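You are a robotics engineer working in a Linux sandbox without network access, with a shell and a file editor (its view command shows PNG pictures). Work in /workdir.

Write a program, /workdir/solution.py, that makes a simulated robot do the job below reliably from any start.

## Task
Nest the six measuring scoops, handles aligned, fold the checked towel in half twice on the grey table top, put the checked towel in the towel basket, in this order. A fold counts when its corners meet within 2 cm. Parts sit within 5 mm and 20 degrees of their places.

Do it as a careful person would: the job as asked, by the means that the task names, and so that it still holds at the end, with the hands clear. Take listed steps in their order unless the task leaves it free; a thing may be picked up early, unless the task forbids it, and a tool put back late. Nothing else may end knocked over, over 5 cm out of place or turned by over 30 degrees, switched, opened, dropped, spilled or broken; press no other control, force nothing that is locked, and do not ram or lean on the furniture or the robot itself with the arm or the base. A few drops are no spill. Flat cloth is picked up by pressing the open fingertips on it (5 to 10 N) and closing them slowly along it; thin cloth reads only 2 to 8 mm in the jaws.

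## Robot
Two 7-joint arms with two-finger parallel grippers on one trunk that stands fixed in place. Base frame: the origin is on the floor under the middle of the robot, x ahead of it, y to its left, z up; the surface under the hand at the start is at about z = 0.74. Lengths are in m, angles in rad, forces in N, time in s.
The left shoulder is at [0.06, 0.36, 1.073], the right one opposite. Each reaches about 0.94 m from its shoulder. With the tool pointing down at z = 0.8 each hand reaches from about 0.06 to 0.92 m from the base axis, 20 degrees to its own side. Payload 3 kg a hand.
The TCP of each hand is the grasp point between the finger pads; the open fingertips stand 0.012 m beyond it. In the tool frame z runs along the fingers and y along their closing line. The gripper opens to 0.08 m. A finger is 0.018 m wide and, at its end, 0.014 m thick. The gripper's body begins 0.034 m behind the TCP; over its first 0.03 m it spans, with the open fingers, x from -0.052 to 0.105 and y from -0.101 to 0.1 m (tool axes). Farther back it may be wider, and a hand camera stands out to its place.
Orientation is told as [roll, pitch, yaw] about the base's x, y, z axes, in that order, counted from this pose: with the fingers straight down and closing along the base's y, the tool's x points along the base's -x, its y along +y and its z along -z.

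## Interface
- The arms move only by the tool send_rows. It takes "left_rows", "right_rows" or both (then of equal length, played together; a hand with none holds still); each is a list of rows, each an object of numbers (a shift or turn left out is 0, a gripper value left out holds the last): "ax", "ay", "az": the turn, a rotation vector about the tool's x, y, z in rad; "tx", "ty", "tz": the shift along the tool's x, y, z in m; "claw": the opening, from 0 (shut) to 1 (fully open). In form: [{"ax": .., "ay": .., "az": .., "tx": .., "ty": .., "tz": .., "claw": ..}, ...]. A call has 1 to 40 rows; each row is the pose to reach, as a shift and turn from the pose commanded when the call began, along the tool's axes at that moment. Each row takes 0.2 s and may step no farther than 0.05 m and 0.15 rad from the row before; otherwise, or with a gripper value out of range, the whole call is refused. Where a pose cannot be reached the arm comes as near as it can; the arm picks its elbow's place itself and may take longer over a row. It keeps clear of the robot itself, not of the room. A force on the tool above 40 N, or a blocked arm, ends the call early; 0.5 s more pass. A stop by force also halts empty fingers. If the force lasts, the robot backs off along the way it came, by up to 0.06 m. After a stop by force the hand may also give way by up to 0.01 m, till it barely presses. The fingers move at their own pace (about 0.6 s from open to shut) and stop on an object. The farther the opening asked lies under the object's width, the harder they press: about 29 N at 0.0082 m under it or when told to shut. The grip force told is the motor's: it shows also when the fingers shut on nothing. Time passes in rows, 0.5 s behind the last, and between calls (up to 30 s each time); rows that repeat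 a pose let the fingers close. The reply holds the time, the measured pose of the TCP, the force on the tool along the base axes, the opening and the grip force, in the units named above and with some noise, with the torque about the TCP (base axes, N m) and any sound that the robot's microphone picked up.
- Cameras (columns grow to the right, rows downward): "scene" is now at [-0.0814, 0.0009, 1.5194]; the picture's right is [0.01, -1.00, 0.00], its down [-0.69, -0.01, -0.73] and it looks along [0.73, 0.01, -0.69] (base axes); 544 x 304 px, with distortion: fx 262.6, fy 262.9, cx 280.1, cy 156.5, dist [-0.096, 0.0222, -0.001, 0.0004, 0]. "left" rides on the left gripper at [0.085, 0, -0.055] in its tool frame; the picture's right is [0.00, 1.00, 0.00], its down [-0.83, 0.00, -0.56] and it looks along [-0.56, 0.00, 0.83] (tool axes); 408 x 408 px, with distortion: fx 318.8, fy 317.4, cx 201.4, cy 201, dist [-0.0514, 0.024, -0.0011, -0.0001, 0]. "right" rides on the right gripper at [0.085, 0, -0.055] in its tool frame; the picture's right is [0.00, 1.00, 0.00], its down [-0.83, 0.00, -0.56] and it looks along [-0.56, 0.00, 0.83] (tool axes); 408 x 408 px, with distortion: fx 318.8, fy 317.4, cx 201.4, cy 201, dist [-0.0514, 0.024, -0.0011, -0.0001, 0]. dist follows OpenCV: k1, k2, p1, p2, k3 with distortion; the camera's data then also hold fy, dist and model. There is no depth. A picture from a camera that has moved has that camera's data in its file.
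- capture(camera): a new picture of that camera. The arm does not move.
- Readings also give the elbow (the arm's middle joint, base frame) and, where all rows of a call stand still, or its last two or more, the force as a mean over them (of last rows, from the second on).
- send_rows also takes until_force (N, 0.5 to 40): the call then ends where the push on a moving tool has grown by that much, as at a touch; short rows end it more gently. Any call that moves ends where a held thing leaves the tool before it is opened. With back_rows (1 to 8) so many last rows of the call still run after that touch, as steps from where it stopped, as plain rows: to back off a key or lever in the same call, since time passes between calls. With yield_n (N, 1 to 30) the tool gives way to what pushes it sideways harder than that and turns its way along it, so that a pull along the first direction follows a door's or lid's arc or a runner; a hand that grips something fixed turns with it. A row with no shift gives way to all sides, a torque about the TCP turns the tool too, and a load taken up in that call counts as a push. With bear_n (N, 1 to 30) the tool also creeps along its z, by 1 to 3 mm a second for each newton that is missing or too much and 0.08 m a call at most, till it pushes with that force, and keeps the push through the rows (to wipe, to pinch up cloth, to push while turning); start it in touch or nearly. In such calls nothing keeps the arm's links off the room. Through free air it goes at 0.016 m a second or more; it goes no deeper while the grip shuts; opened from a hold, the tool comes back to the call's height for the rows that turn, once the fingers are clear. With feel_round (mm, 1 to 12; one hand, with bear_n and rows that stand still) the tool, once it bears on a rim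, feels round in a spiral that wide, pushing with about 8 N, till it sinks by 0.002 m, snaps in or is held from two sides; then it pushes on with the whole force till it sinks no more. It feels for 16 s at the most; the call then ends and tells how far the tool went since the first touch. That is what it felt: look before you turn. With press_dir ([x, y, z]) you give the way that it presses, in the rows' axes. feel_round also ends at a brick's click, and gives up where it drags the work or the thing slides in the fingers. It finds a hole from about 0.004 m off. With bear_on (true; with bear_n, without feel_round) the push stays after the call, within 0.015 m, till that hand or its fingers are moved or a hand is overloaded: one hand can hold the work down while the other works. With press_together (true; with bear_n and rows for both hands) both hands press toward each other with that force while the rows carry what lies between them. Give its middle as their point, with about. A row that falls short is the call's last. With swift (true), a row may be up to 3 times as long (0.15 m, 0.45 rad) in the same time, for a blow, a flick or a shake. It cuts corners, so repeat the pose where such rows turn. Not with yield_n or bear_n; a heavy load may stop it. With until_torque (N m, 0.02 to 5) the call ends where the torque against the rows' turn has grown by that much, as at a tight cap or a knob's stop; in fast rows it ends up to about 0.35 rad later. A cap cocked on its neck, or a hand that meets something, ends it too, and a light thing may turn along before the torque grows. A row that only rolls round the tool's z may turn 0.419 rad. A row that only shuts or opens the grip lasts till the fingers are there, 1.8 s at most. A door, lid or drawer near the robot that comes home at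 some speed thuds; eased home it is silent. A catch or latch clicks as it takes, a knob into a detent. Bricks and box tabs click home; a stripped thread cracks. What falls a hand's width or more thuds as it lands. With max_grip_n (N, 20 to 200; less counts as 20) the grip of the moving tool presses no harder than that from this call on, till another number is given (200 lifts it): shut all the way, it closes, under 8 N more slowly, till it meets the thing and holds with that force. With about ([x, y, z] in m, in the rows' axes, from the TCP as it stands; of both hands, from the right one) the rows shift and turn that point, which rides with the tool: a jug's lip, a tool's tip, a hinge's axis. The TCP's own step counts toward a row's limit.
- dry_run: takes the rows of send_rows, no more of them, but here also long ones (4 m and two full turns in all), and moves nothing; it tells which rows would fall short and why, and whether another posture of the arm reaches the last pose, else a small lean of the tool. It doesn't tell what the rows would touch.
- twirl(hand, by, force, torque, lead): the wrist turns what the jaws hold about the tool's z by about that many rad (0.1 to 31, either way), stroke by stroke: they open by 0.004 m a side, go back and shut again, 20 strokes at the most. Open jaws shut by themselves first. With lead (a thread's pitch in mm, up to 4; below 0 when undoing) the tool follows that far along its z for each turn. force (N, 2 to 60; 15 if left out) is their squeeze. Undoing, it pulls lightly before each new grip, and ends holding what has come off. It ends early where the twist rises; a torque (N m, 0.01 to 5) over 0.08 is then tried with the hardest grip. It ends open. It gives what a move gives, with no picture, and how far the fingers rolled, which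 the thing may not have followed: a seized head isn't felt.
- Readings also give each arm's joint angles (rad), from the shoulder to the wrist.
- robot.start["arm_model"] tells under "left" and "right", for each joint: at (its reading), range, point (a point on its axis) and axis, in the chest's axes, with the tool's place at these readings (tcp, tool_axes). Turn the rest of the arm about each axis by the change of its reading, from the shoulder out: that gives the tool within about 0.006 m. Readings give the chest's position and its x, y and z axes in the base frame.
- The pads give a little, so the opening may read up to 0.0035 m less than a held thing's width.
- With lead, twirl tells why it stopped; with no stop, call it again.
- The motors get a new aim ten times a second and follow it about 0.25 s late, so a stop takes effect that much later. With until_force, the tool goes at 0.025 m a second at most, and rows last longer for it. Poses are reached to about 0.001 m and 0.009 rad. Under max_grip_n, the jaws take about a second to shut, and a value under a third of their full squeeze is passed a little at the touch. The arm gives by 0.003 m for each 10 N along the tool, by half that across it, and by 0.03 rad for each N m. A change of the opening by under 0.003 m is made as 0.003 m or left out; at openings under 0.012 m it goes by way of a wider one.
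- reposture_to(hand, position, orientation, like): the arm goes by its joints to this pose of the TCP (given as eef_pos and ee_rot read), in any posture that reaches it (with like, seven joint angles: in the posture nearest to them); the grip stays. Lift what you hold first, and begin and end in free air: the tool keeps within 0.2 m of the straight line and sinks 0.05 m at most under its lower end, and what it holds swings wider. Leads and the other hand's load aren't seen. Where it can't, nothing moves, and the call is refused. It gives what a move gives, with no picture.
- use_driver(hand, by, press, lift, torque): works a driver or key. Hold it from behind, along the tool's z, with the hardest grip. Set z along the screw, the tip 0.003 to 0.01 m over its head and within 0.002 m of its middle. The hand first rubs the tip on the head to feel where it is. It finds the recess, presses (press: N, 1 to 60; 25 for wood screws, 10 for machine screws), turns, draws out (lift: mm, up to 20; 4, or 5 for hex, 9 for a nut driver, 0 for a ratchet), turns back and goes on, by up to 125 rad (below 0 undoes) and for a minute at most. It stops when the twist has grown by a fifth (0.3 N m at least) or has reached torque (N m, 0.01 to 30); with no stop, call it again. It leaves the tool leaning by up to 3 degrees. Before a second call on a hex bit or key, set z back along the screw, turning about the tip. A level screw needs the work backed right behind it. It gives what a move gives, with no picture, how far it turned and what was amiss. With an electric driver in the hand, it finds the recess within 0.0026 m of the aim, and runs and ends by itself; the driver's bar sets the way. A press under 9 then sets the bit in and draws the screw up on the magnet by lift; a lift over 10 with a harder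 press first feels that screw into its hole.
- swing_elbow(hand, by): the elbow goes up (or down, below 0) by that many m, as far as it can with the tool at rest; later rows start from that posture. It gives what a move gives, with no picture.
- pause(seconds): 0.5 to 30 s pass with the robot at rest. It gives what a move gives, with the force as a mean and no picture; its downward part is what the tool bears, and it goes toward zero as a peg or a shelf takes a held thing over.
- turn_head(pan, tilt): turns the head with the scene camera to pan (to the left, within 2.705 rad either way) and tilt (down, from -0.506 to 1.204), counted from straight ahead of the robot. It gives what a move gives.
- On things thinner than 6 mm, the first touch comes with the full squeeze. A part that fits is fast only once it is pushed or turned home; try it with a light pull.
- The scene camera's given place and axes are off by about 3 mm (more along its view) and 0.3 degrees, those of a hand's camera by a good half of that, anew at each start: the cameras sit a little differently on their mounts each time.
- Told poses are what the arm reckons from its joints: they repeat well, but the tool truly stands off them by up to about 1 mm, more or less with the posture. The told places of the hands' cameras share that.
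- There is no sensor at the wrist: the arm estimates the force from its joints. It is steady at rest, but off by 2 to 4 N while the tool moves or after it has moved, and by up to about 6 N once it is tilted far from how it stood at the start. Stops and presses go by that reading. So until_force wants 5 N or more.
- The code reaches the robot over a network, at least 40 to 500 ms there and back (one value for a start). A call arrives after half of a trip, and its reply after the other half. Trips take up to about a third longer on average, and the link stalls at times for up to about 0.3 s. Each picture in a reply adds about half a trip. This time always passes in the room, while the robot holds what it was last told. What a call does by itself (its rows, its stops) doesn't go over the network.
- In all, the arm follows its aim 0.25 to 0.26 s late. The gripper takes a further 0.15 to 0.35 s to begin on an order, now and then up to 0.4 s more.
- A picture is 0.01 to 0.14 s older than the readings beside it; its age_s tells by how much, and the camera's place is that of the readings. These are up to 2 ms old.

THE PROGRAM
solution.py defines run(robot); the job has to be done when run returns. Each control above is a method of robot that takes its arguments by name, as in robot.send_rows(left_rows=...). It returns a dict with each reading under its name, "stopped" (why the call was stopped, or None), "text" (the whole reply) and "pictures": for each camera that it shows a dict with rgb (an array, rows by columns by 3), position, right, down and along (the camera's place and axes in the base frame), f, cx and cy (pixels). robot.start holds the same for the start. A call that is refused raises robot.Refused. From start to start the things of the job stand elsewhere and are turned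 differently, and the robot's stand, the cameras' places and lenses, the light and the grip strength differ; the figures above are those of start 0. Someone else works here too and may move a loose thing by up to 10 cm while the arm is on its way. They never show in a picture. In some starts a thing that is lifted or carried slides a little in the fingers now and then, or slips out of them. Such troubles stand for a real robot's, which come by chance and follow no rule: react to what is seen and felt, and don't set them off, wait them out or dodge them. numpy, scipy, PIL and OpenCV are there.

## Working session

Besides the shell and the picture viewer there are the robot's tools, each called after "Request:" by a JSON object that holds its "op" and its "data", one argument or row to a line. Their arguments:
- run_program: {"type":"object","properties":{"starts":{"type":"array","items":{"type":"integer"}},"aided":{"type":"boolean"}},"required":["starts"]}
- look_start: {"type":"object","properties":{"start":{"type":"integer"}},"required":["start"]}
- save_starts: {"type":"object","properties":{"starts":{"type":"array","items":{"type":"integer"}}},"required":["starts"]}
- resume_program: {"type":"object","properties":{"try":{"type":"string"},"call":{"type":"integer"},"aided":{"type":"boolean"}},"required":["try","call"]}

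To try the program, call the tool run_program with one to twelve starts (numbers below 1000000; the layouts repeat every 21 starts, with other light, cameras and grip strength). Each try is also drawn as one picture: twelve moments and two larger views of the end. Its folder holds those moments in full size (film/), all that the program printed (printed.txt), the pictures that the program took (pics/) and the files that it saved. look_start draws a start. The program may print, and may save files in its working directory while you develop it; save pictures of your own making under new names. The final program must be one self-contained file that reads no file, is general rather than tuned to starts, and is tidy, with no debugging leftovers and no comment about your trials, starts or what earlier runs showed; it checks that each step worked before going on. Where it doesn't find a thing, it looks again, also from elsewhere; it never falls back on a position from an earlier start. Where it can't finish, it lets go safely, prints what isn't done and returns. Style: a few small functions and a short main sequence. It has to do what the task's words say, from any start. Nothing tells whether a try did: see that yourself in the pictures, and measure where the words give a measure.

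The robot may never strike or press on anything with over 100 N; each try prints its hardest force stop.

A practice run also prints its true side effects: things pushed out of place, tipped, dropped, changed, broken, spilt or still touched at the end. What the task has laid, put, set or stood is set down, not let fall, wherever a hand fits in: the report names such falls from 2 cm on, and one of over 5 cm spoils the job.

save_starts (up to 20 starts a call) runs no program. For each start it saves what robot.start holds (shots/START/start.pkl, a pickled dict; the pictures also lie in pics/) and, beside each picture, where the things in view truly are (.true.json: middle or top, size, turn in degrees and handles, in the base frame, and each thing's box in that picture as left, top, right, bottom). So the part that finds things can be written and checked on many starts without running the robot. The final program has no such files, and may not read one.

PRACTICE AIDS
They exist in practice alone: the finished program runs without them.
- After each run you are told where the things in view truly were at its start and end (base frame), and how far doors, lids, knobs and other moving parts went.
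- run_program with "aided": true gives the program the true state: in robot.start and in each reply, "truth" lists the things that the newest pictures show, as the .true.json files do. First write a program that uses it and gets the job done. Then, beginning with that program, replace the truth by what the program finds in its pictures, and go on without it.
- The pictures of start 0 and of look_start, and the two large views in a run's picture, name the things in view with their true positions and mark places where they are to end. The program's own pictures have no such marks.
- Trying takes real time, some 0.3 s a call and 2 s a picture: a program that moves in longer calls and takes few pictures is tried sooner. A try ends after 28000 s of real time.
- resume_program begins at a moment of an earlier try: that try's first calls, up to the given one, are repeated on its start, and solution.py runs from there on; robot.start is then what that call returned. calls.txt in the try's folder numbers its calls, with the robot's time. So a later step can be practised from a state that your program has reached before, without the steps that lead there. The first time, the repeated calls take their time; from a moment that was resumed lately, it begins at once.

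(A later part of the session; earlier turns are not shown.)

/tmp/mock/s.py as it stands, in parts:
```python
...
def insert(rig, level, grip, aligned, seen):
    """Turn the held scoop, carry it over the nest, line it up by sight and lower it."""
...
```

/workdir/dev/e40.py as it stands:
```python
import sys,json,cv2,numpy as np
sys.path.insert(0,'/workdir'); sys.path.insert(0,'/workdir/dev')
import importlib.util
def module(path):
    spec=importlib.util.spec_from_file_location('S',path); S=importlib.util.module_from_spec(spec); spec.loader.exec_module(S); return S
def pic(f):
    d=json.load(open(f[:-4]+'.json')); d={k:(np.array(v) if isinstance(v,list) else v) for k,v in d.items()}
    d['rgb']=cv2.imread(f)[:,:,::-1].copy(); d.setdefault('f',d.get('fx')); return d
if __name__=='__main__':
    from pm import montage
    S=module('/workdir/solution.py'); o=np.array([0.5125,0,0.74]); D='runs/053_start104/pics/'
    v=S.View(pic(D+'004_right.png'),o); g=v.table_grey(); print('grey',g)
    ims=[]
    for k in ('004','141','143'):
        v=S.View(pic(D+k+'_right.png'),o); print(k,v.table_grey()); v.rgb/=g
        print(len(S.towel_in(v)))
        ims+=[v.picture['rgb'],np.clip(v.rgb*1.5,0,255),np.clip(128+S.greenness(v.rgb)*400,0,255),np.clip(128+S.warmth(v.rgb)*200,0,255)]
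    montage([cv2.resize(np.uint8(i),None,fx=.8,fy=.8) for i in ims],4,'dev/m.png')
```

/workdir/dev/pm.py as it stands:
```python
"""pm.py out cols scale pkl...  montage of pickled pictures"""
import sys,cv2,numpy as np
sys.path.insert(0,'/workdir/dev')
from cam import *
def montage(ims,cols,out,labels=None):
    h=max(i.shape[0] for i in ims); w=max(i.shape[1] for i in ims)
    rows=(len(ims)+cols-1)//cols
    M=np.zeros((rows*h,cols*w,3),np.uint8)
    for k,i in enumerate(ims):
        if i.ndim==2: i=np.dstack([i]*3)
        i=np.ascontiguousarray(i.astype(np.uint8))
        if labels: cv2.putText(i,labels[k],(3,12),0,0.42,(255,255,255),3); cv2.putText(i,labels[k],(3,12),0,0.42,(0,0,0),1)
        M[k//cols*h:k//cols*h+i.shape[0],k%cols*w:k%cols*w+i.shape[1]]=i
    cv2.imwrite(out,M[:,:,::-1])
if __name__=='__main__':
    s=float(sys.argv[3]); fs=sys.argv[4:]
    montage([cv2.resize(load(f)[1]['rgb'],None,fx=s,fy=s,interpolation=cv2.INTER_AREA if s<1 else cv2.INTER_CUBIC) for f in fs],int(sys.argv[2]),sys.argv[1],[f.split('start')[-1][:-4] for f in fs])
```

View /workdir/dev/m.png

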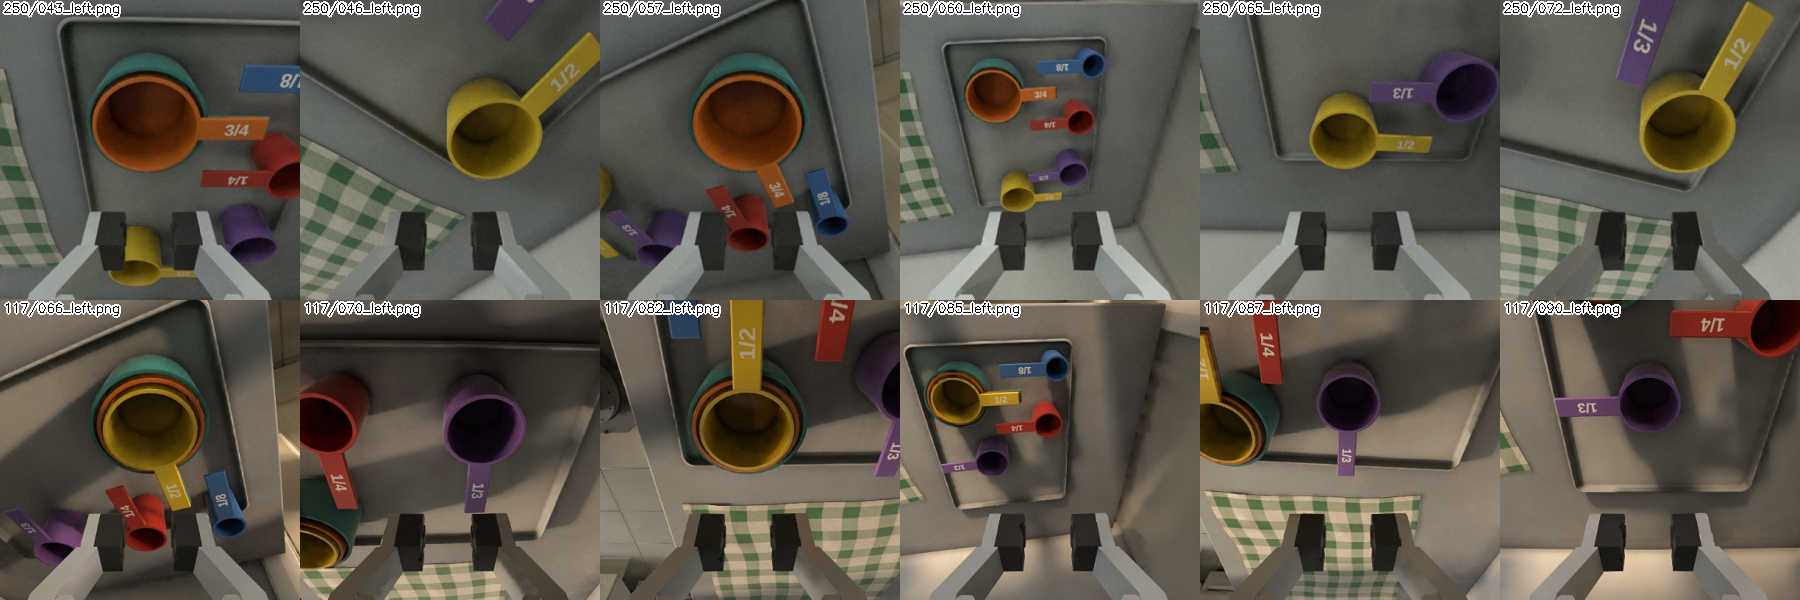

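Request:
{"op": "run_program", "data": {
  "starts": [123,124,125,126,127,128,129,130,131,132,133,134]
}}

```text
start 123: the program ran to its end; ended at 480 s after 227 calls; force stops 0; side effects: none; picture: runs/061_start123/film.png
truly, at the start (base frame, m): orange measuring scoop middle [0.735, 0.281, 0.769], turned 90.0 degrees; yellow measuring scoop middle [0.835, 0.276, 0.769], turned 90.0 degrees; purple measuring scoop middle [0.785, 0.358, 0.769], turned -90.0 degrees; red measuring scoop middle [0.677, 0.362, 0.769], turned -90.0 degrees; blue measuring scoop middle [0.589, 0.373, 0.768], turned -90.0 degrees; checked towel middle [0.707, -0.066, 0.741], its own corners [[0.516, 0.128, 0.741], [0.577, -0.291, 0.741], [0.891, -0.255, 0.741], [0.83, 0.164, 0.742]], 100% lying open; grey table top top [0.78, -0.06, 0.74], turned -90.0 degrees; towel basket top [0.723, -0.44, 0.744], turned -90.0 degrees; door lever middle [0.389, 0.622, 1.021], turned to -0.0 degrees (shut 0.0, open 40.0); teal measuring scoop middle [0.625, 0.285, 0.769], turned 90.0 degrees; draining tray middle [0.723, 0.315, 0.747], turned -90.0 degrees; door middle [0.1, 0.622, 0.999], turned to 0.0 degrees (shut 0.0, open 100.0)
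truly, at the end (base frame, m): orange measuring scoop middle [0.626, 0.287, 0.773], turned 89.0 degrees; yellow measuring scoop middle [0.625, 0.288, 0.777], turned 89.0 degrees; purple measuring scoop middle [0.626, 0.289, 0.781], turned 90.0 degrees; red measuring scoop middle [0.625, 0.292, 0.784], turned 90.0 degrees; blue measuring scoop middle [0.626, 0.291, 0.788], turned 90.0 degrees; checked towel middle [0.721, -0.435, 0.749], its own corners [[0.617, -0.361, 0.747], [0.627, -0.365, 0.749], [0.623, -0.363, 0.751], [0.619, -0.365, 0.745]], 26% lying open; grey table top top [0.78, -0.06, 0.74], turned -90.0 degrees; towel basket top [0.723, -0.44, 0.744], turned -90.0 degrees; teal measuring scoop middle [0.625, 0.285, 0.769], turned 90.0 degrees; draining tray middle [0.723, 0.315, 0.747], turned -90.0 degrees; door lever middle [0.389, 0.622, 1.021], turned to -0.0 degrees (shut 0.0, open 40.0); towel basket middle [0.723, -0.44, 0.76], turned -90.0 degrees
truly, parts that move: door lever turns from 0 (shut) to 40 (open) degrees: -0 at the start, -0 to -0 on the way, -0 at the end; door turns from 0 (shut) to 100 (open) degrees: 0 at the start, 0 to 0 on the way, 0 at the end
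Trying to nest the purple scoop: it is not in the jaws.

start 124: the program ran to its end; ended at 400 s after 205 calls; force stops 0; side effects: none; picture: runs/061_start124/film.png
truly, at the start (base frame, m): orange measuring scoop middle [0.735, 0.281, 0.769], turned 90.0 degrees; yellow measuring scoop middle [0.835, 0.276, 0.769], turned 90.0 degrees; purple measuring scoop middle [0.785, 0.358, 0.769], turned -90.0 degrees; red measuring scoop middle [0.677, 0.362, 0.769], turned -90.0 degrees; blue measuring scoop middle [0.589, 0.373, 0.768], turned -90.0 degrees; checked towel middle [0.765, -0.077, 0.741], its own corners [[0.599, 0.139, 0.741], [0.609, -0.284, 0.741], [0.925, -0.287, 0.741], [0.915, 0.136, 0.742]], 100% lying open; grey table top top [0.78, -0.06, 0.74], turned -90.0 degrees; towel basket top [0.723, -0.44, 0.744], turned -90.0 degrees; teal measuring scoop middle [0.625, 0.285, 0.769], turned 90.0 degrees; door lever middle [0.389, 0.622, 1.021], turned to -0.0 degrees (shut 0.0, open 40.0); draining tray middle [0.723, 0.315, 0.747], turned -90.0 degrees; towel basket middle [0.723, -0.44, 0.76], turned -90.0 degrees
truly, at the end (base frame, m): orange measuring scoop middle [0.625, 0.287, 0.773], turned 91.0 degrees; yellow measuring scoop middle [0.627, 0.29, 0.777], turned 89.0 degrees; purple measuring scoop middle [0.624, 0.29, 0.781], turned 92.0 degrees; red measuring scoop middle [0.625, 0.29, 0.784], turned 91.0 degrees; blue measuring scoop middle [0.625, 0.291, 0.788], turned 92.0 degrees; checked towel middle [0.728, -0.439, 0.749], its own corners [[0.621, -0.367, 0.747], [0.634, -0.368, 0.749], [0.63, -0.368, 0.75], [0.631, -0.367, 0.745]], 26% lying open; grey table top top [0.78, -0.06, 0.74], turned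 -90.0 degrees; towel basket top [0.723, -0.44, 0.744], turned -90.0 degrees; teal measuring scoop middle [0.625, 0.285, 0.769], turned 90.0 degrees; draining tray middle [0.723, 0.315, 0.747], turned -90.0 degrees; door lever middle [0.389, 0.622, 1.021], turned to -0.0 degrees (shut 0.0, open 40.0); towel basket middle [0.723, -0.44, 0.76], turned -90.0 degrees
truly, parts that move: door lever turns from 0 (shut) to 40 (open) degrees: -0 at the start, -0 to -0 on the way, -0 at the end

start 125: the program ran to its end; ended at 408 s after 207 calls; force stops 0; side effects: none; picture: runs/061_start125/film.png
truly, at the start (base frame, m): orange measuring scoop middle [0.735, 0.381, 0.769], turned 90.0 degrees; yellow measuring scoop middle [0.835, 0.376, 0.769], turned 90.0 degrees; purple measuring scoop middle [0.785, 0.458, 0.769], turned -90.0 degrees; red measuring scoop middle [0.677, 0.462, 0.769], turned -90.0 degrees; blue measuring scoop middle [0.589, 0.473, 0.768], turned -90.0 degrees; checked towel middle [0.748, 0.018, 0.741], its own corners [[0.574, 0.228, 0.741], [0.599, -0.195, 0.741], [0.916, -0.186, 0.741], [0.89, 0.237, 0.742]], 100% lying open; grey table top top [0.781, 0.04, 0.74], turned -90.0 degrees; towel basket top [0.723, -0.34, 0.744], turned -90.0 degrees; door lever middle [0.389, 0.722, 1.021], turned to -0.0 degrees (shut 0.0, open 40.0); teal measuring scoop middle [0.625, 0.385, 0.769], turned 90.0 degrees; draining tray middle [0.723, 0.415, 0.747], turned -90.0 degrees
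truly, at the end (base frame, m): orange measuring scoop middle [0.626, 0.387, 0.773], turned 90.0 degrees; yellow measuring scoop middle [0.625, 0.388, 0.777], turned 90.0 degrees; purple measuring scoop middle [0.625, 0.389, 0.781], turned 92.0 degrees; red measuring scoop middle [0.625, 0.391, 0.784], turned 90.0 degrees; blue measuring scoop middle [0.624, 0.391, 0.788], turned 91.0 degrees; checked towel middle [0.728, -0.338, 0.749], its own corners [[0.627, -0.258, 0.747], [0.63, -0.266, 0.749], [0.632, -0.263, 0.75], [0.627, -0.269, 0.745]], 26% lying open; grey table top top [0.781, 0.04, 0.74], turned -90.0 degrees; towel basket top [0.723, -0.34, 0.744], turned -90.0 degrees; teal measuring scoop middle [0.625, 0.385, 0.769], turned 90.0 degrees; draining tray middle [0.723, 0.415, 0.747], turned -90.0 degrees; door lever middle [0.389, 0.722, 1.021], turned to -0.0 degrees (shut 0.0, open 40.0); towel basket middle [0.723, -0.34, 0.76], turned -90.0 degrees
truly, parts that move: door lever turns from 0 (shut) to 40 (open) degrees: -0 at the start, -0 to -0 on the way, -0 at the end

start 126: the program ran to its end; ended at 497 s after 205 calls; force stops 0; side effects: none; picture: runs/061_start126/film.png
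truly, at the start (base frame, m): orange measuring scoop middle [0.735, 0.281, 0.769], turned 90.0 degrees; yellow measuring scoop middle [0.835, 0.277, 0.769], turned 90.0 degrees; purple measuring scoop middle [0.785, 0.358, 0.769], turned -90.0 degrees; red measuring scoop middle [0.677, 0.362, 0.769], turned -90.0 degrees; blue measuring scoop middle [0.589, 0.373, 0.768], turned -90.0 degrees; checked towel middle [0.725, -0.074, 0.741], its own corners [[0.55, 0.135, 0.741], [0.577, -0.287, 0.741], [0.893, -0.277, 0.741], [0.866, 0.146, 0.742]], 100% lying open; grey table top top [0.78, -0.06, 0.74], turned -90.0 degrees; towel basket top [0.723, -0.44, 0.744], turned -90.0 degrees; teal measuring scoop middle [0.625, 0.286, 0.769], turned 90.0 degrees; draining tray middle [0.723, 0.315, 0.747], turned -90.0 degrees; door lever middle [0.389, 0.622, 1.021], turned to -0.0 degrees (shut 0.0, open 40.0)
truly, at the end (base frame, m): orange measuring scoop middle [0.624, 0.287, 0.773], turned 92.0 degrees; yellow measuring scoop middle [0.625, 0.289, 0.777], turned 89.0 degrees; purple measuring scoop middle [0.624, 0.29, 0.781], turned 94.0 degrees; red measuring scoop middle [0.625, 0.292, 0.784], turned 90.0 degrees; blue measuring scoop middle [0.625, 0.291, 0.788], turned 91.0 degrees; checked towel middle [0.731, -0.433, 0.75], its own corners [[0.625, -0.365, 0.746], [0.63, -0.367, 0.748], [0.626, -0.366, 0.749], [0.632, -0.364, 0.745]], 26% lying open; grey table top top [0.78, -0.06, 0.74], turned -90.0 degrees; towel basket top [0.723, -0.44, 0.744], turned -90.0 degrees; teal measuring scoop middle [0.625, 0.286, 0.769], turned 90.0 degrees; draining tray middle [0.723, 0.315, 0.747], turned -90.0 degrees; door lever middle [0.389, 0.622, 1.021],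 turned to -0.0 degrees (shut 0.0, open 40.0); towel basket middle [0.723, -0.44, 0.76], turned -90.0 degrees
truly, parts that move: door lever turns from 0 (shut) to 40 (open) degrees: -0 at the start, -0 to -0 on the way, -0 at the end

start 127: the program ran to its end; ended at 474 s after 205 calls; force stops 0; side effects: none; picture: runs/061_start127/film.png
truly, at the start (base frame, m): orange measuring scoop middle [0.735, 0.231, 0.769], turned 90.0 degrees; yellow measuring scoop middle [0.835, 0.226, 0.769], turned 90.0 degrees; purple measuring scoop middle [0.785, 0.308, 0.769], turned -90.0 degrees; red measuring scoop middle [0.677, 0.312, 0.769], turned -90.0 degrees; blue measuring scoop middle [0.589, 0.323, 0.768], turned -90.0 degrees; checked towel middle [0.723, -0.104, 0.741], its own corners [[0.556, 0.112, 0.741], [0.567, -0.311, 0.741], [0.883, -0.314, 0.741], [0.872, 0.11, 0.742]], 100% lying open; grey table top top [0.78, -0.11, 0.74], turned -90.0 degrees; towel basket top [0.723, -0.49, 0.744], turned -90.0 degrees; door lever middle [0.389, 0.572, 1.021], turned to -0.0 degrees (shut 0.0, open 40.0); teal measuring scoop middle [0.625, 0.235, 0.769], turned 90.0 degrees; draining tray middle [0.723, 0.265, 0.747], turned -90.0 degrees
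truly, at the end (base frame, m): orange measuring scoop middle [0.627, 0.236, 0.773], turned 88.0 degrees; yellow measuring scoop middle [0.625, 0.239, 0.777], turned 90.0 degrees; purple measuring scoop middle [0.625, 0.239, 0.781], turned 91.0 degrees; red measuring scoop middle [0.624, 0.242, 0.784], turned 93.0 degrees; blue measuring scoop middle [0.627, 0.242, 0.788], turned 89.0 degrees; checked towel middle [0.726, -0.49, 0.749], its own corners [[0.627, -0.411, 0.747], [0.63, -0.418, 0.749], [0.626, -0.416, 0.75], [0.632, -0.412, 0.745]], 26% lying open; grey table top top [0.78, -0.11, 0.74], turned -90.0 degrees; towel basket top [0.723, -0.49, 0.744], turned -90.0 degrees; teal measuring scoop middle [0.625, 0.235, 0.769], turned 90.0 degrees; draining tray middle [0.723, 0.265, 0.747], turned -90.0 degrees; door lever middle [0.389, 0.572, 1.021], turned to -0.0 degrees (shut 0.0, open 40.0); towel basket middle [0.723, -0.49, 0.76], turned -90.0 degrees
truly, parts that move: door lever turns from 0 (shut) to 40 (open) degrees: -0 at the start, -0 to -0 on the way, -0 at the end

start 128: the program ran to its end; ended at 437 s after 207 calls; force stops 0; side effects: none; picture: runs/061_start128/film.png
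truly, at the start (base frame, m): orange measuring scoop middle [0.735, 0.231, 0.769], turned 90.0 degrees; yellow measuring scoop middle [0.835, 0.226, 0.769], turned 90.0 degrees; purple measuring scoop middle [0.785, 0.308, 0.769], turned -90.0 degrees; red measuring scoop middle [0.677, 0.312, 0.769], turned -90.0 degrees; blue measuring scoop middle [0.589, 0.323, 0.768], turned -90.0 degrees; checked towel middle [0.782, -0.121, 0.741], its own corners [[0.616, 0.095, 0.741], [0.626, -0.328, 0.741], [0.942, -0.331, 0.741], [0.932, 0.092, 0.742]], 100% lying open; grey table top top [0.78, -0.11, 0.74], turned -90.0 degrees; towel basket top [0.723, -0.49, 0.744], turned -90.0 degrees; door lever middle [0.389, 0.572, 1.021], turned to -0.0 degrees (shut 0.0, open 40.0); teal measuring scoop middle [0.625, 0.235, 0.769], turned 90.0 degrees; draining tray middle [0.723, 0.265, 0.747], turned -90.0 degrees
truly, at the end (base frame, m): orange measuring scoop middle [0.625, 0.238, 0.773], turned 89.0 degrees; yellow measuring scoop middle [0.625, 0.239, 0.777], turned 90.0 degrees; purple measuring scoop middle [0.625, 0.24, 0.781], turned 90.0 degrees; red measuring scoop middle [0.624, 0.242, 0.784], turned 93.0 degrees; blue measuring scoop middle [0.625, 0.242, 0.788], turned 91.0 degrees; checked towel middle [0.727, -0.487, 0.749], its own corners [[0.619, -0.417, 0.746], [0.632, -0.415, 0.748], [0.627, -0.413, 0.75], [0.631, -0.417, 0.745]], 26% lying open; grey table top top [0.78, -0.11, 0.74], turned -90.0 degrees; towel basket top [0.723, -0.49, 0.744], turned -90.0 degrees; teal measuring scoop middle [0.625, 0.235, 0.769], turned 90.0 degrees; draining tray middle [0.723, 0.265, 0.747], turned -90.0 degrees; door lever middle [0.389, 0.572, 1.021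], turned to -0.0 degrees (shut 0.0, open 40.0); towel basket middle [0.723, -0.49, 0.76], turned -90.0 degrees
truly, parts that move: door lever turns from 0 (shut) to 40 (open) degrees: -0 at the start, -0 to -0 on the way, -0 at the end

start 129: the program ran to its end; ended at 437 s after 205 calls; force stops 0; side effects: none; picture: runs/061_start129/film.png
truly, at the start (base frame, m): orange measuring scoop middle [0.735, 0.281, 0.769], turned 90.0 degrees; yellow measuring scoop middle [0.835, 0.277, 0.769], turned 90.0 degrees; purple measuring scoop middle [0.785, 0.358, 0.769], turned -90.0 degrees; red measuring scoop middle [0.677, 0.362, 0.769], turned -90.0 degrees; blue measuring scoop middle [0.589, 0.373, 0.768], turned -90.0 degrees; checked towel middle [0.726, -0.04, 0.741], its own corners [[0.548, 0.167, 0.741], [0.581, -0.255, 0.741], [0.897, -0.241, 0.741], [0.864, 0.181, 0.742]], 100% lying open; grey table top top [0.78, -0.06, 0.74], turned -90.0 degrees; towel basket top [0.723, -0.44, 0.744], turned -90.0 degrees; teal measuring scoop middle [0.625, 0.286, 0.769], turned 90.0 degrees; door lever middle [0.389, 0.622, 1.021], turned to -0.0 degrees (shut 0.0, open 40.0); draining tray middle [0.723, 0.315, 0.747], turned -90.0 degrees
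truly, at the end (base frame, m): orange measuring scoop middle [0.626, 0.286, 0.773], turned 89.0 degrees; yellow measuring scoop middle [0.629, 0.288, 0.777], turned 88.0 degrees; purple measuring scoop middle [0.625, 0.288, 0.781], turned 91.0 degrees; red measuring scoop middle [0.625, 0.291, 0.784], turned 90.0 degrees; blue measuring scoop middle [0.625, 0.291, 0.788], turned 91.0 degrees; checked towel middle [0.73, -0.439, 0.749], its own corners [[0.633, -0.361, 0.747], [0.632, -0.368, 0.748], [0.629, -0.367, 0.75], [0.64, -0.365, 0.745]], 27% lying open; grey table top top [0.78, -0.06, 0.74], turned -90.0 degrees; towel basket top [0.723, -0.44, 0.744], turned -90.0 degrees; teal measuring scoop middle [0.625, 0.285, 0.769], turned 90.0 degrees; draining tray middle [0.723, 0.315, 0.747], turned -90.0 degrees; door lever middle [0.389, 0.622, 1.021], turned to -0.0 degrees (shut 0.0, open 40.0); towel basket middle [0.723, -0.44, 0.76], turned -90.0 degrees
truly, parts that move: door lever turns from 0 (shut) to 40 (open) degrees: -0 at the start, -0 to -0 on the way, -0 at the end

start 130: the program ran to its end; ended at 405 s after 207 calls; force stops 0; side effects: none; picture: runs/061_start130/film.png
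truly, at the start (base frame, m): orange measuring scoop middle [0.735, 0.231, 0.769], turned 90.0 degrees; yellow measuring scoop middle [0.835, 0.227, 0.769], turned 90.0 degrees; purple measuring scoop middle [0.785, 0.308, 0.769], turned -90.0 degrees; red measuring scoop middle [0.677, 0.312, 0.769], turned -90.0 degrees; blue measuring scoop middle [0.589, 0.323, 0.768], turned -90.0 degrees; checked towel middle [0.704, -0.132, 0.741], its own corners [[0.529, 0.077, 0.741], [0.556, -0.345, 0.741], [0.872, -0.335, 0.741], [0.845, 0.088, 0.742]], 100% lying open; grey table top top [0.78, -0.11, 0.74], turned -90.0 degrees; towel basket top [0.723, -0.49, 0.744], turned -90.0 degrees; teal measuring scoop middle [0.625, 0.236, 0.769], turned 90.0 degrees; door lever middle [0.389, 0.572, 1.021], turned to -0.0 degrees (shut 0.0, open 40.0); draining tray middle [0.723, 0.265, 0.747], turned -90.0 degrees
truly, at the end (base frame, m): orange measuring scoop middle [0.625, 0.236, 0.773], turned 89.0 degrees; yellow measuring scoop middle [0.625, 0.239, 0.777], turned 88.0 degrees; purple measuring scoop middle [0.626, 0.241, 0.781], turned 91.0 degrees; red measuring scoop middle [0.625, 0.242, 0.784], turned 94.0 degrees; blue measuring scoop middle [0.625, 0.242, 0.788], turned 91.0 degrees; checked towel middle [0.725, -0.492, 0.748], its own corners [[0.623, -0.416, 0.746], [0.631, -0.423, 0.748], [0.63, -0.416, 0.75], [0.627, -0.415, 0.745]], 27% lying open; grey table top top [0.78, -0.11, 0.74], turned -90.0 degrees; towel basket top [0.723, -0.49, 0.744], turned -90.0 degrees; teal measuring scoop middle [0.625, 0.236, 0.769], turned 90.0 degrees; draining tray middle [0.723, 0.265, 0.747], turned -90.0 degrees; door lever middle [0.389, 0.572, 1.021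], turned to -0.0 degrees (shut 0.0, open 40.0); towel basket middle [0.723, -0.49, 0.76], turned -90.0 degrees
truly, parts that move: door lever turns from 0 (shut) to 40 (open) degrees: -0 at the start, -0 to -0 on the way, -0 at the end

start 131: the program ran to its end; ended at 400 s after 205 calls; force stops 0; side effects: none; picture: runs/061_start131/film.png
truly, at the start (base frame, m): orange measuring scoop middle [0.735, 0.281, 0.769], turned 90.0 degrees; yellow measuring scoop middle [0.835, 0.276, 0.769], turned 90.0 degrees; purple measuring scoop middle [0.785, 0.358, 0.769], turned -90.0 degrees; red measuring scoop middle [0.677, 0.362, 0.769], turned -90.0 degrees; blue measuring scoop middle [0.589, 0.373, 0.768], turned -90.0 degrees; checked towel middle [0.777, -0.064, 0.741], its own corners [[0.618, 0.157, 0.741], [0.614, -0.266, 0.741], [0.93, -0.279, 0.741], [0.933, 0.145, 0.742]], 100% lying open; grey table top top [0.78, -0.06, 0.74], turned -90.0 degrees; towel basket top [0.723, -0.44, 0.744], turned -90.0 degrees; door lever middle [0.389, 0.622, 1.021], turned to -0.0 degrees (shut 0.0, open 40.0); teal measuring scoop middle [0.625, 0.285, 0.769], turned 90.0 degrees; draining tray middle [0.723, 0.315, 0.747], turned -90.0 degrees; door middle [0.1, 0.622, 0.999], turned to 0.0 degrees (shut 0.0, open 100.0); towel basket middle [0.723, -0.44, 0.76], turned -90.0 degrees
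truly, at the end (base frame, m): orange measuring scoop middle [0.624, 0.288, 0.773], turned 89.0 degrees; yellow measuring scoop middle [0.626, 0.289, 0.777], turned 90.0 degrees; purple measuring scoop middle [0.625, 0.289, 0.781], turned 90.0 degrees; red measuring scoop middle [0.625, 0.293, 0.784], turned 90.0 degrees; blue measuring scoop middle [0.625, 0.293, 0.788], turned 89.0 degrees; checked towel middle [0.724, -0.432, 0.749], its own corners [[0.62, -0.366, 0.746], [0.626, -0.365, 0.749], [0.623, -0.362, 0.75], [0.624, -0.361, 0.746]], 27% lying open; grey table top top [0.78, -0.06, 0.74], turned -90.0 degrees; towel basket top [0.723, -0.44, 0.744], turned -90.0 degrees; teal measuring scoop middle [0.625, 0.285, 0.769], turned 90.0 degrees; draining tray middle [0.723, 0.315, 0.747], turned -90.0 degrees; door lever middle [0.389, 0.622, 1.021], turned to -0.0 degrees (shut 0.0, open 40.0); towel basket middle [0.723, -0.44, 0.76], turned -90.0 degrees
truly, parts that move: door lever turns from 0 (shut) to 40 (open) degrees: -0 at the start, -0 to -0 on the way, -0 at the end; door turns from 0 (shut) to 100 (open) degrees: 0 at the start, 0 to 0 on the way, 0 at the end

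start 132: the program ran to its end; ended at 381 s after 205 calls; force stops 0; side effects: none; picture: runs/061_start132/film.png
truly, at the start (base frame, m): orange measuring scoop middle [0.735, 0.331, 0.769], turned 90.0 degrees; yellow measuring scoop middle [0.835, 0.326, 0.769], turned 90.0 degrees; purple measuring scoop middle [0.785, 0.408, 0.769], turned -90.0 degrees; red measuring scoop middle [0.677, 0.412, 0.769], turned -90.0 degrees; blue measuring scoop middle [0.589, 0.423, 0.768], turned -90.0 degrees; checked towel middle [0.699, -0.012, 0.741], its own corners [[0.515, 0.189, 0.741], [0.561, -0.232, 0.741], [0.876, -0.207, 0.741], [0.83, 0.213, 0.742]], 100% lying open; grey table top top [0.78, -0.01, 0.74], turned -90.0 degrees; towel basket top [0.723, -0.39, 0.744], turned -90.0 degrees; door lever middle [0.389, 0.672, 1.021], turned to -0.0 degrees (shut 0.0, open 40.0); teal measuring scoop middle [0.625, 0.335, 0.769], turned 90.0 degrees; draining tray middle [0.723, 0.365, 0.747], turned -90.0 degrees
truly, at the end (base frame, m): orange measuring scoop middle [0.625, 0.336, 0.773], turned 89.0 degrees; yellow measuring scoop middle [0.624, 0.339, 0.777], turned 90.0 degrees; red measuring scoop middle [0.624, 0.34, 0.784], turned 91.0 degrees; blue measuring scoop middle [0.625, 0.34, 0.788], turned 91.0 degrees; checked towel middle [0.726, -0.386, 0.748], its own corners [[0.627, -0.31, 0.746], [0.627, -0.317, 0.748], [0.626, -0.312, 0.75], [0.631, -0.309, 0.745]], 27% lying open; grey table top top [0.78, -0.01, 0.74], turned -90.0 degrees; towel basket top [0.723, -0.39, 0.744], turned -90.0 degrees; teal measuring scoop middle [0.625, 0.335, 0.769], turned 90.0 degrees; draining tray middle [0.723, 0.365, 0.747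], turned -90.0 degrees; door lever middle [0.389, 0.672, 1.021], turned to -0.0 degrees (shut 0.0, open 40.0); towel basket middle [0.723, -0.39, 0.76], turned -90.0 degrees
truly, parts that move: door lever turns from 0 (shut) to 40 (open) degrees: -0 at the start, -0 to -0 on the way, -0 at the end

start 133: the program ran to its end; ended at 482 s after 231 calls; force stops 0; side effects: none; picture: runs/061_start133/film.png
truly, at the start (base frame, m): orange measuring scoop middle [0.735, 0.381, 0.769], turned 90.0 degrees; yellow measuring scoop middle [0.835, 0.377, 0.769], turned 90.0 degrees; purple measuring scoop middle [0.785, 0.458, 0.769], turned -90.0 degrees; red measuring scoop middle [0.677, 0.462, 0.769], turned -90.0 degrees; blue measuring scoop middle [0.589, 0.473, 0.768], turned -90.0 degrees; checked towel middle [0.706, 0.058, 0.741], its own corners [[0.524, 0.261, 0.741], [0.566, -0.16, 0.741], [0.881, -0.139, 0.741], [0.839, 0.282, 0.742]], 100% lying open; grey table top top [0.78, 0.04, 0.74], turned -90.0 degrees; towel basket top [0.723, -0.34, 0.744], turned -90.0 degrees; teal measuring scoop middle [0.625, 0.386, 0.769], turned 90.0 degrees; door lever middle [0.389, 0.722, 1.021], turned to -0.0 degrees (shut 0.0, open 40.0); draining tray middle [0.723, 0.415, 0.747], turned -90.0 degrees
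truly, at the end (base frame, m): orange measuring scoop middle [0.625, 0.387, 0.773], turned 89.0 degrees; yellow measuring scoop middle [0.625, 0.388, 0.777], turned 90.0 degrees; purple measuring scoop middle [0.625, 0.389, 0.781], turned 90.0 degrees; red measuring scoop middle [0.624, 0.392, 0.784], turned 90.0 degrees; blue measuring scoop middle [0.625, 0.392, 0.788], turned 91.0 degrees; checked towel middle [0.73, -0.335, 0.749], its own corners [[0.623, -0.272, 0.746], [0.634, -0.265, 0.748], [0.626, -0.264, 0.749], [0.63, -0.267, 0.745]], 26% lying open; grey table top top [0.78, 0.04, 0.74], turned -90.0 degrees; towel basket top [0.723, -0.34, 0.744], turned -90.0 degrees; teal measuring scoop middle [0.625, 0.386, 0.769], turned 90.0 degrees; draining tray middle [0.723, 0.415, 0.747], turned -90.0 degrees; door lever middle [0.389, 0.722, 1.021], turned to -0.0 degrees (shut 0.0, open 40.0); towel basket middle [0.723, -0.34, 0.76], turned -90.0 degrees
truly, parts that move: door lever turns from 0 (shut) to 40 (open) degrees: -0 at the start, -0 to -0 on the way, -0 at the end
Trying to nest the orange scoop: the fingers met something.

start 134: the program ran to its end; ended at 403 s after 210 calls; force stops 0; side effects: none; picture: runs/061_start134/film.png
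truly, at the start (base frame, m): orange measuring scoop middle [0.735, 0.381, 0.769], turned 90.0 degrees; yellow measuring scoop middle [0.835, 0.376, 0.769], turned 90.0 degrees; purple measuring scoop middle [0.785, 0.458, 0.769], turned -90.0 degrees; red measuring scoop middle [0.677, 0.462, 0.769], turned -90.0 degrees; blue measuring scoop middle [0.589, 0.473, 0.768], turned -90.0 degrees; checked towel middle [0.767, 0.025, 0.741], its own corners [[0.6, 0.241, 0.741], [0.611, -0.182, 0.741], [0.927, -0.185, 0.741], [0.917, 0.239, 0.742]], 100% lying open; grey table top top [0.781, 0.04, 0.74], turned -90.0 degrees; towel basket top [0.723, -0.34, 0.744], turned -90.0 degrees; door lever middle [0.389, 0.722, 1.021], turned to -0.0 degrees (shut 0.0, open 40.0); teal measuring scoop middle [0.625, 0.385, 0.769], turned 90.0 degrees
truly, at the end (base frame, m): orange measuring scoop middle [0.627, 0.388, 0.773], turned 85.0 degrees; yellow measuring scoop middle [0.626, 0.389, 0.777], turned 88.0 degrees; purple measuring scoop middle [0.625, 0.391, 0.781], turned 91.0 degrees; red measuring scoop middle [0.622, 0.391, 0.784], turned 94.0 degrees; blue measuring scoop middle [0.623, 0.392, 0.788], turned 91.0 degrees; checked towel middle [0.728, -0.34, 0.748], its own corners [[0.626, -0.266, 0.746], [0.63, -0.272, 0.749], [0.626, -0.267, 0.75], [0.63, -0.264, 0.745]], 26% lying open; grey table top top [0.781, 0.04, 0.74], turned -90.0 degrees; towel basket top [0.723, -0.34, 0.744], turned -90.0 degrees; teal measuring scoop middle [0.625, 0.385, 0.769], turned 90.0 degrees; draining tray middle [0.723, 0.415, 0.747], turned -90.0 degrees; door lever middle [0.389, 0.722, 1.021], turned to -0.0 degrees (shut 0.0, open 40.0); towel basket middle [0.723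, -0.34, 0.76], turned -90.0 degrees
truly, parts that move: door lever turns from 0 (shut) to 40 (open) degrees: -0 at the start, -0 to -0 on the way, -0 at the end
```

```bash
cd /workdir && cp solution.py /tmp/solution_060.py && rm -rf /tmp/src_060 && cp -r src /tmp/src_060 && timeout 550 python3 dev/replay.py 060 2>&1 | tail -40
```

```text
[('117', 'diverged s/082_left.png'), ('250', 'diverged s/057_left.png')]
basket long            n= 30  min 0.257 p5 0.257 med 0.275 p95 0.279 max 0.279   060_start263/148_right.png | 060_start246/241_right.png
basket short           n= 30  min 0.233 p5 0.234 med 0.245 p95 0.247 max 0.247   060_start210/143_right.png | 060_start273/141_right.png
calib                  n= 12  min 0.000 p5 0.000 med 0.001 p95 0.002 max 0.002   060_start117/017_left.png | 060_start235/016_left.png
corner far             n= 30  min 0.003 p5 0.004 med 0.009 p95 0.014 max 0.021   060_start294/201_right.png | 060_start231/170_right.png
corner near            n= 30  min 0.000 p5 0.000 med 0.003 p95 0.006 max 0.006   060_start210/192_right.png | 060_start273/155_right.png
fit find_pile          n= 91  min 0.654 p5 0.692 med 0.818 p95 0.893 max 0.911   060_start246/070_left.png | 060_start235/046_left.png
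fit find_pile held     n= 53  min 0.636 p5 0.657 med 0.758 p95 0.888 max 0.903   060_start210/127_left.png | 060_start294/033_left.png
fit find_pile pile     n= 53  min 0.648 p5 0.671 med 0.770 p95 0.832 max 0.862   060_start210/092_left.png | 060_start117/043_left.png
fit insert             n= 53  min 0.666 p5 0.700 med 0.826 p95 0.894 max 0.905   060_start260/056_left.png | 060_start117/057_left.png
fit is_nested          n= 53  min 0.763 p5 0.826 med 0.929 p95 0.965 max 0.978   060_start235/112_left.png | 060_start210/068_left.png
guess far found        n= 84  min 1.000 p5 1.000 med 1.000 p95 1.000 max 1.000   060_start117/009_left.png | 060_start294/008_left.png
guess ratio far        n= 84  min 0.967 p5 0.980 med 1.021 p95 1.067 max 1.096   060_start210/009_left.png | 060_start117/009_left.png
guess ratio near       n=144  min 0.942 p5 0.954 med 0.979 p95 1.010 max 1.019   060_start260/065_left.png | 060_start250/046_left.png
handle                 n= 53  min 0.003 p5 0.004 med 0.018 p95 0.063 max 0.067   060_start250/043_left.png | 060_start290/112_left.png
in basket              n= 10  min 0.009 p5 0.009 med 0.020 p95 0.028 max 0.028   060_start263/248_right.png | 060_start231/247_right.png
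size1                  n= 10  min 0.004 p5 0.004 med 0.007 p95 0.010 max 0.010   060_start210/176_right.png | 060_start260/177_right.png
size2                  n= 10  min 0.007 p5 0.007 med 0.012 p95 0.014 max 0.014   060_start290/211_right.png | 060_start246/210_right.png
```

```bash
cd /workdir && python3 - <<'E'
import sys; sys.path.insert(0,'dev')
from pm import montage
import cv2,glob
ims=[];lab=[]
for d in ('061_start132','060_start246','060_start294','060_start282','061_start129'):
    l=sorted(glob.glob(f'runs/{d}/pics/*_left.png'))
    f=l[-3]
    ims.append(cv2.imread(f)[20:320,54:354,::-1]); lab.append(f.split('start')[1].replace('/pics',''))
l=sorted(glob.glob('runs/061_start129/pics/*_left.png'))
for f in l[7:12]:
    ims.append(cv2.resize(cv2.imread(f)[:,:,::-1],(300,300),interpolation=cv2.INTER_AREA)); lab.append(f.split('start')[1].replace('/pics',''))
montage(ims,5,'dev/m.png',lab)
E
```

```text
(no output)
```

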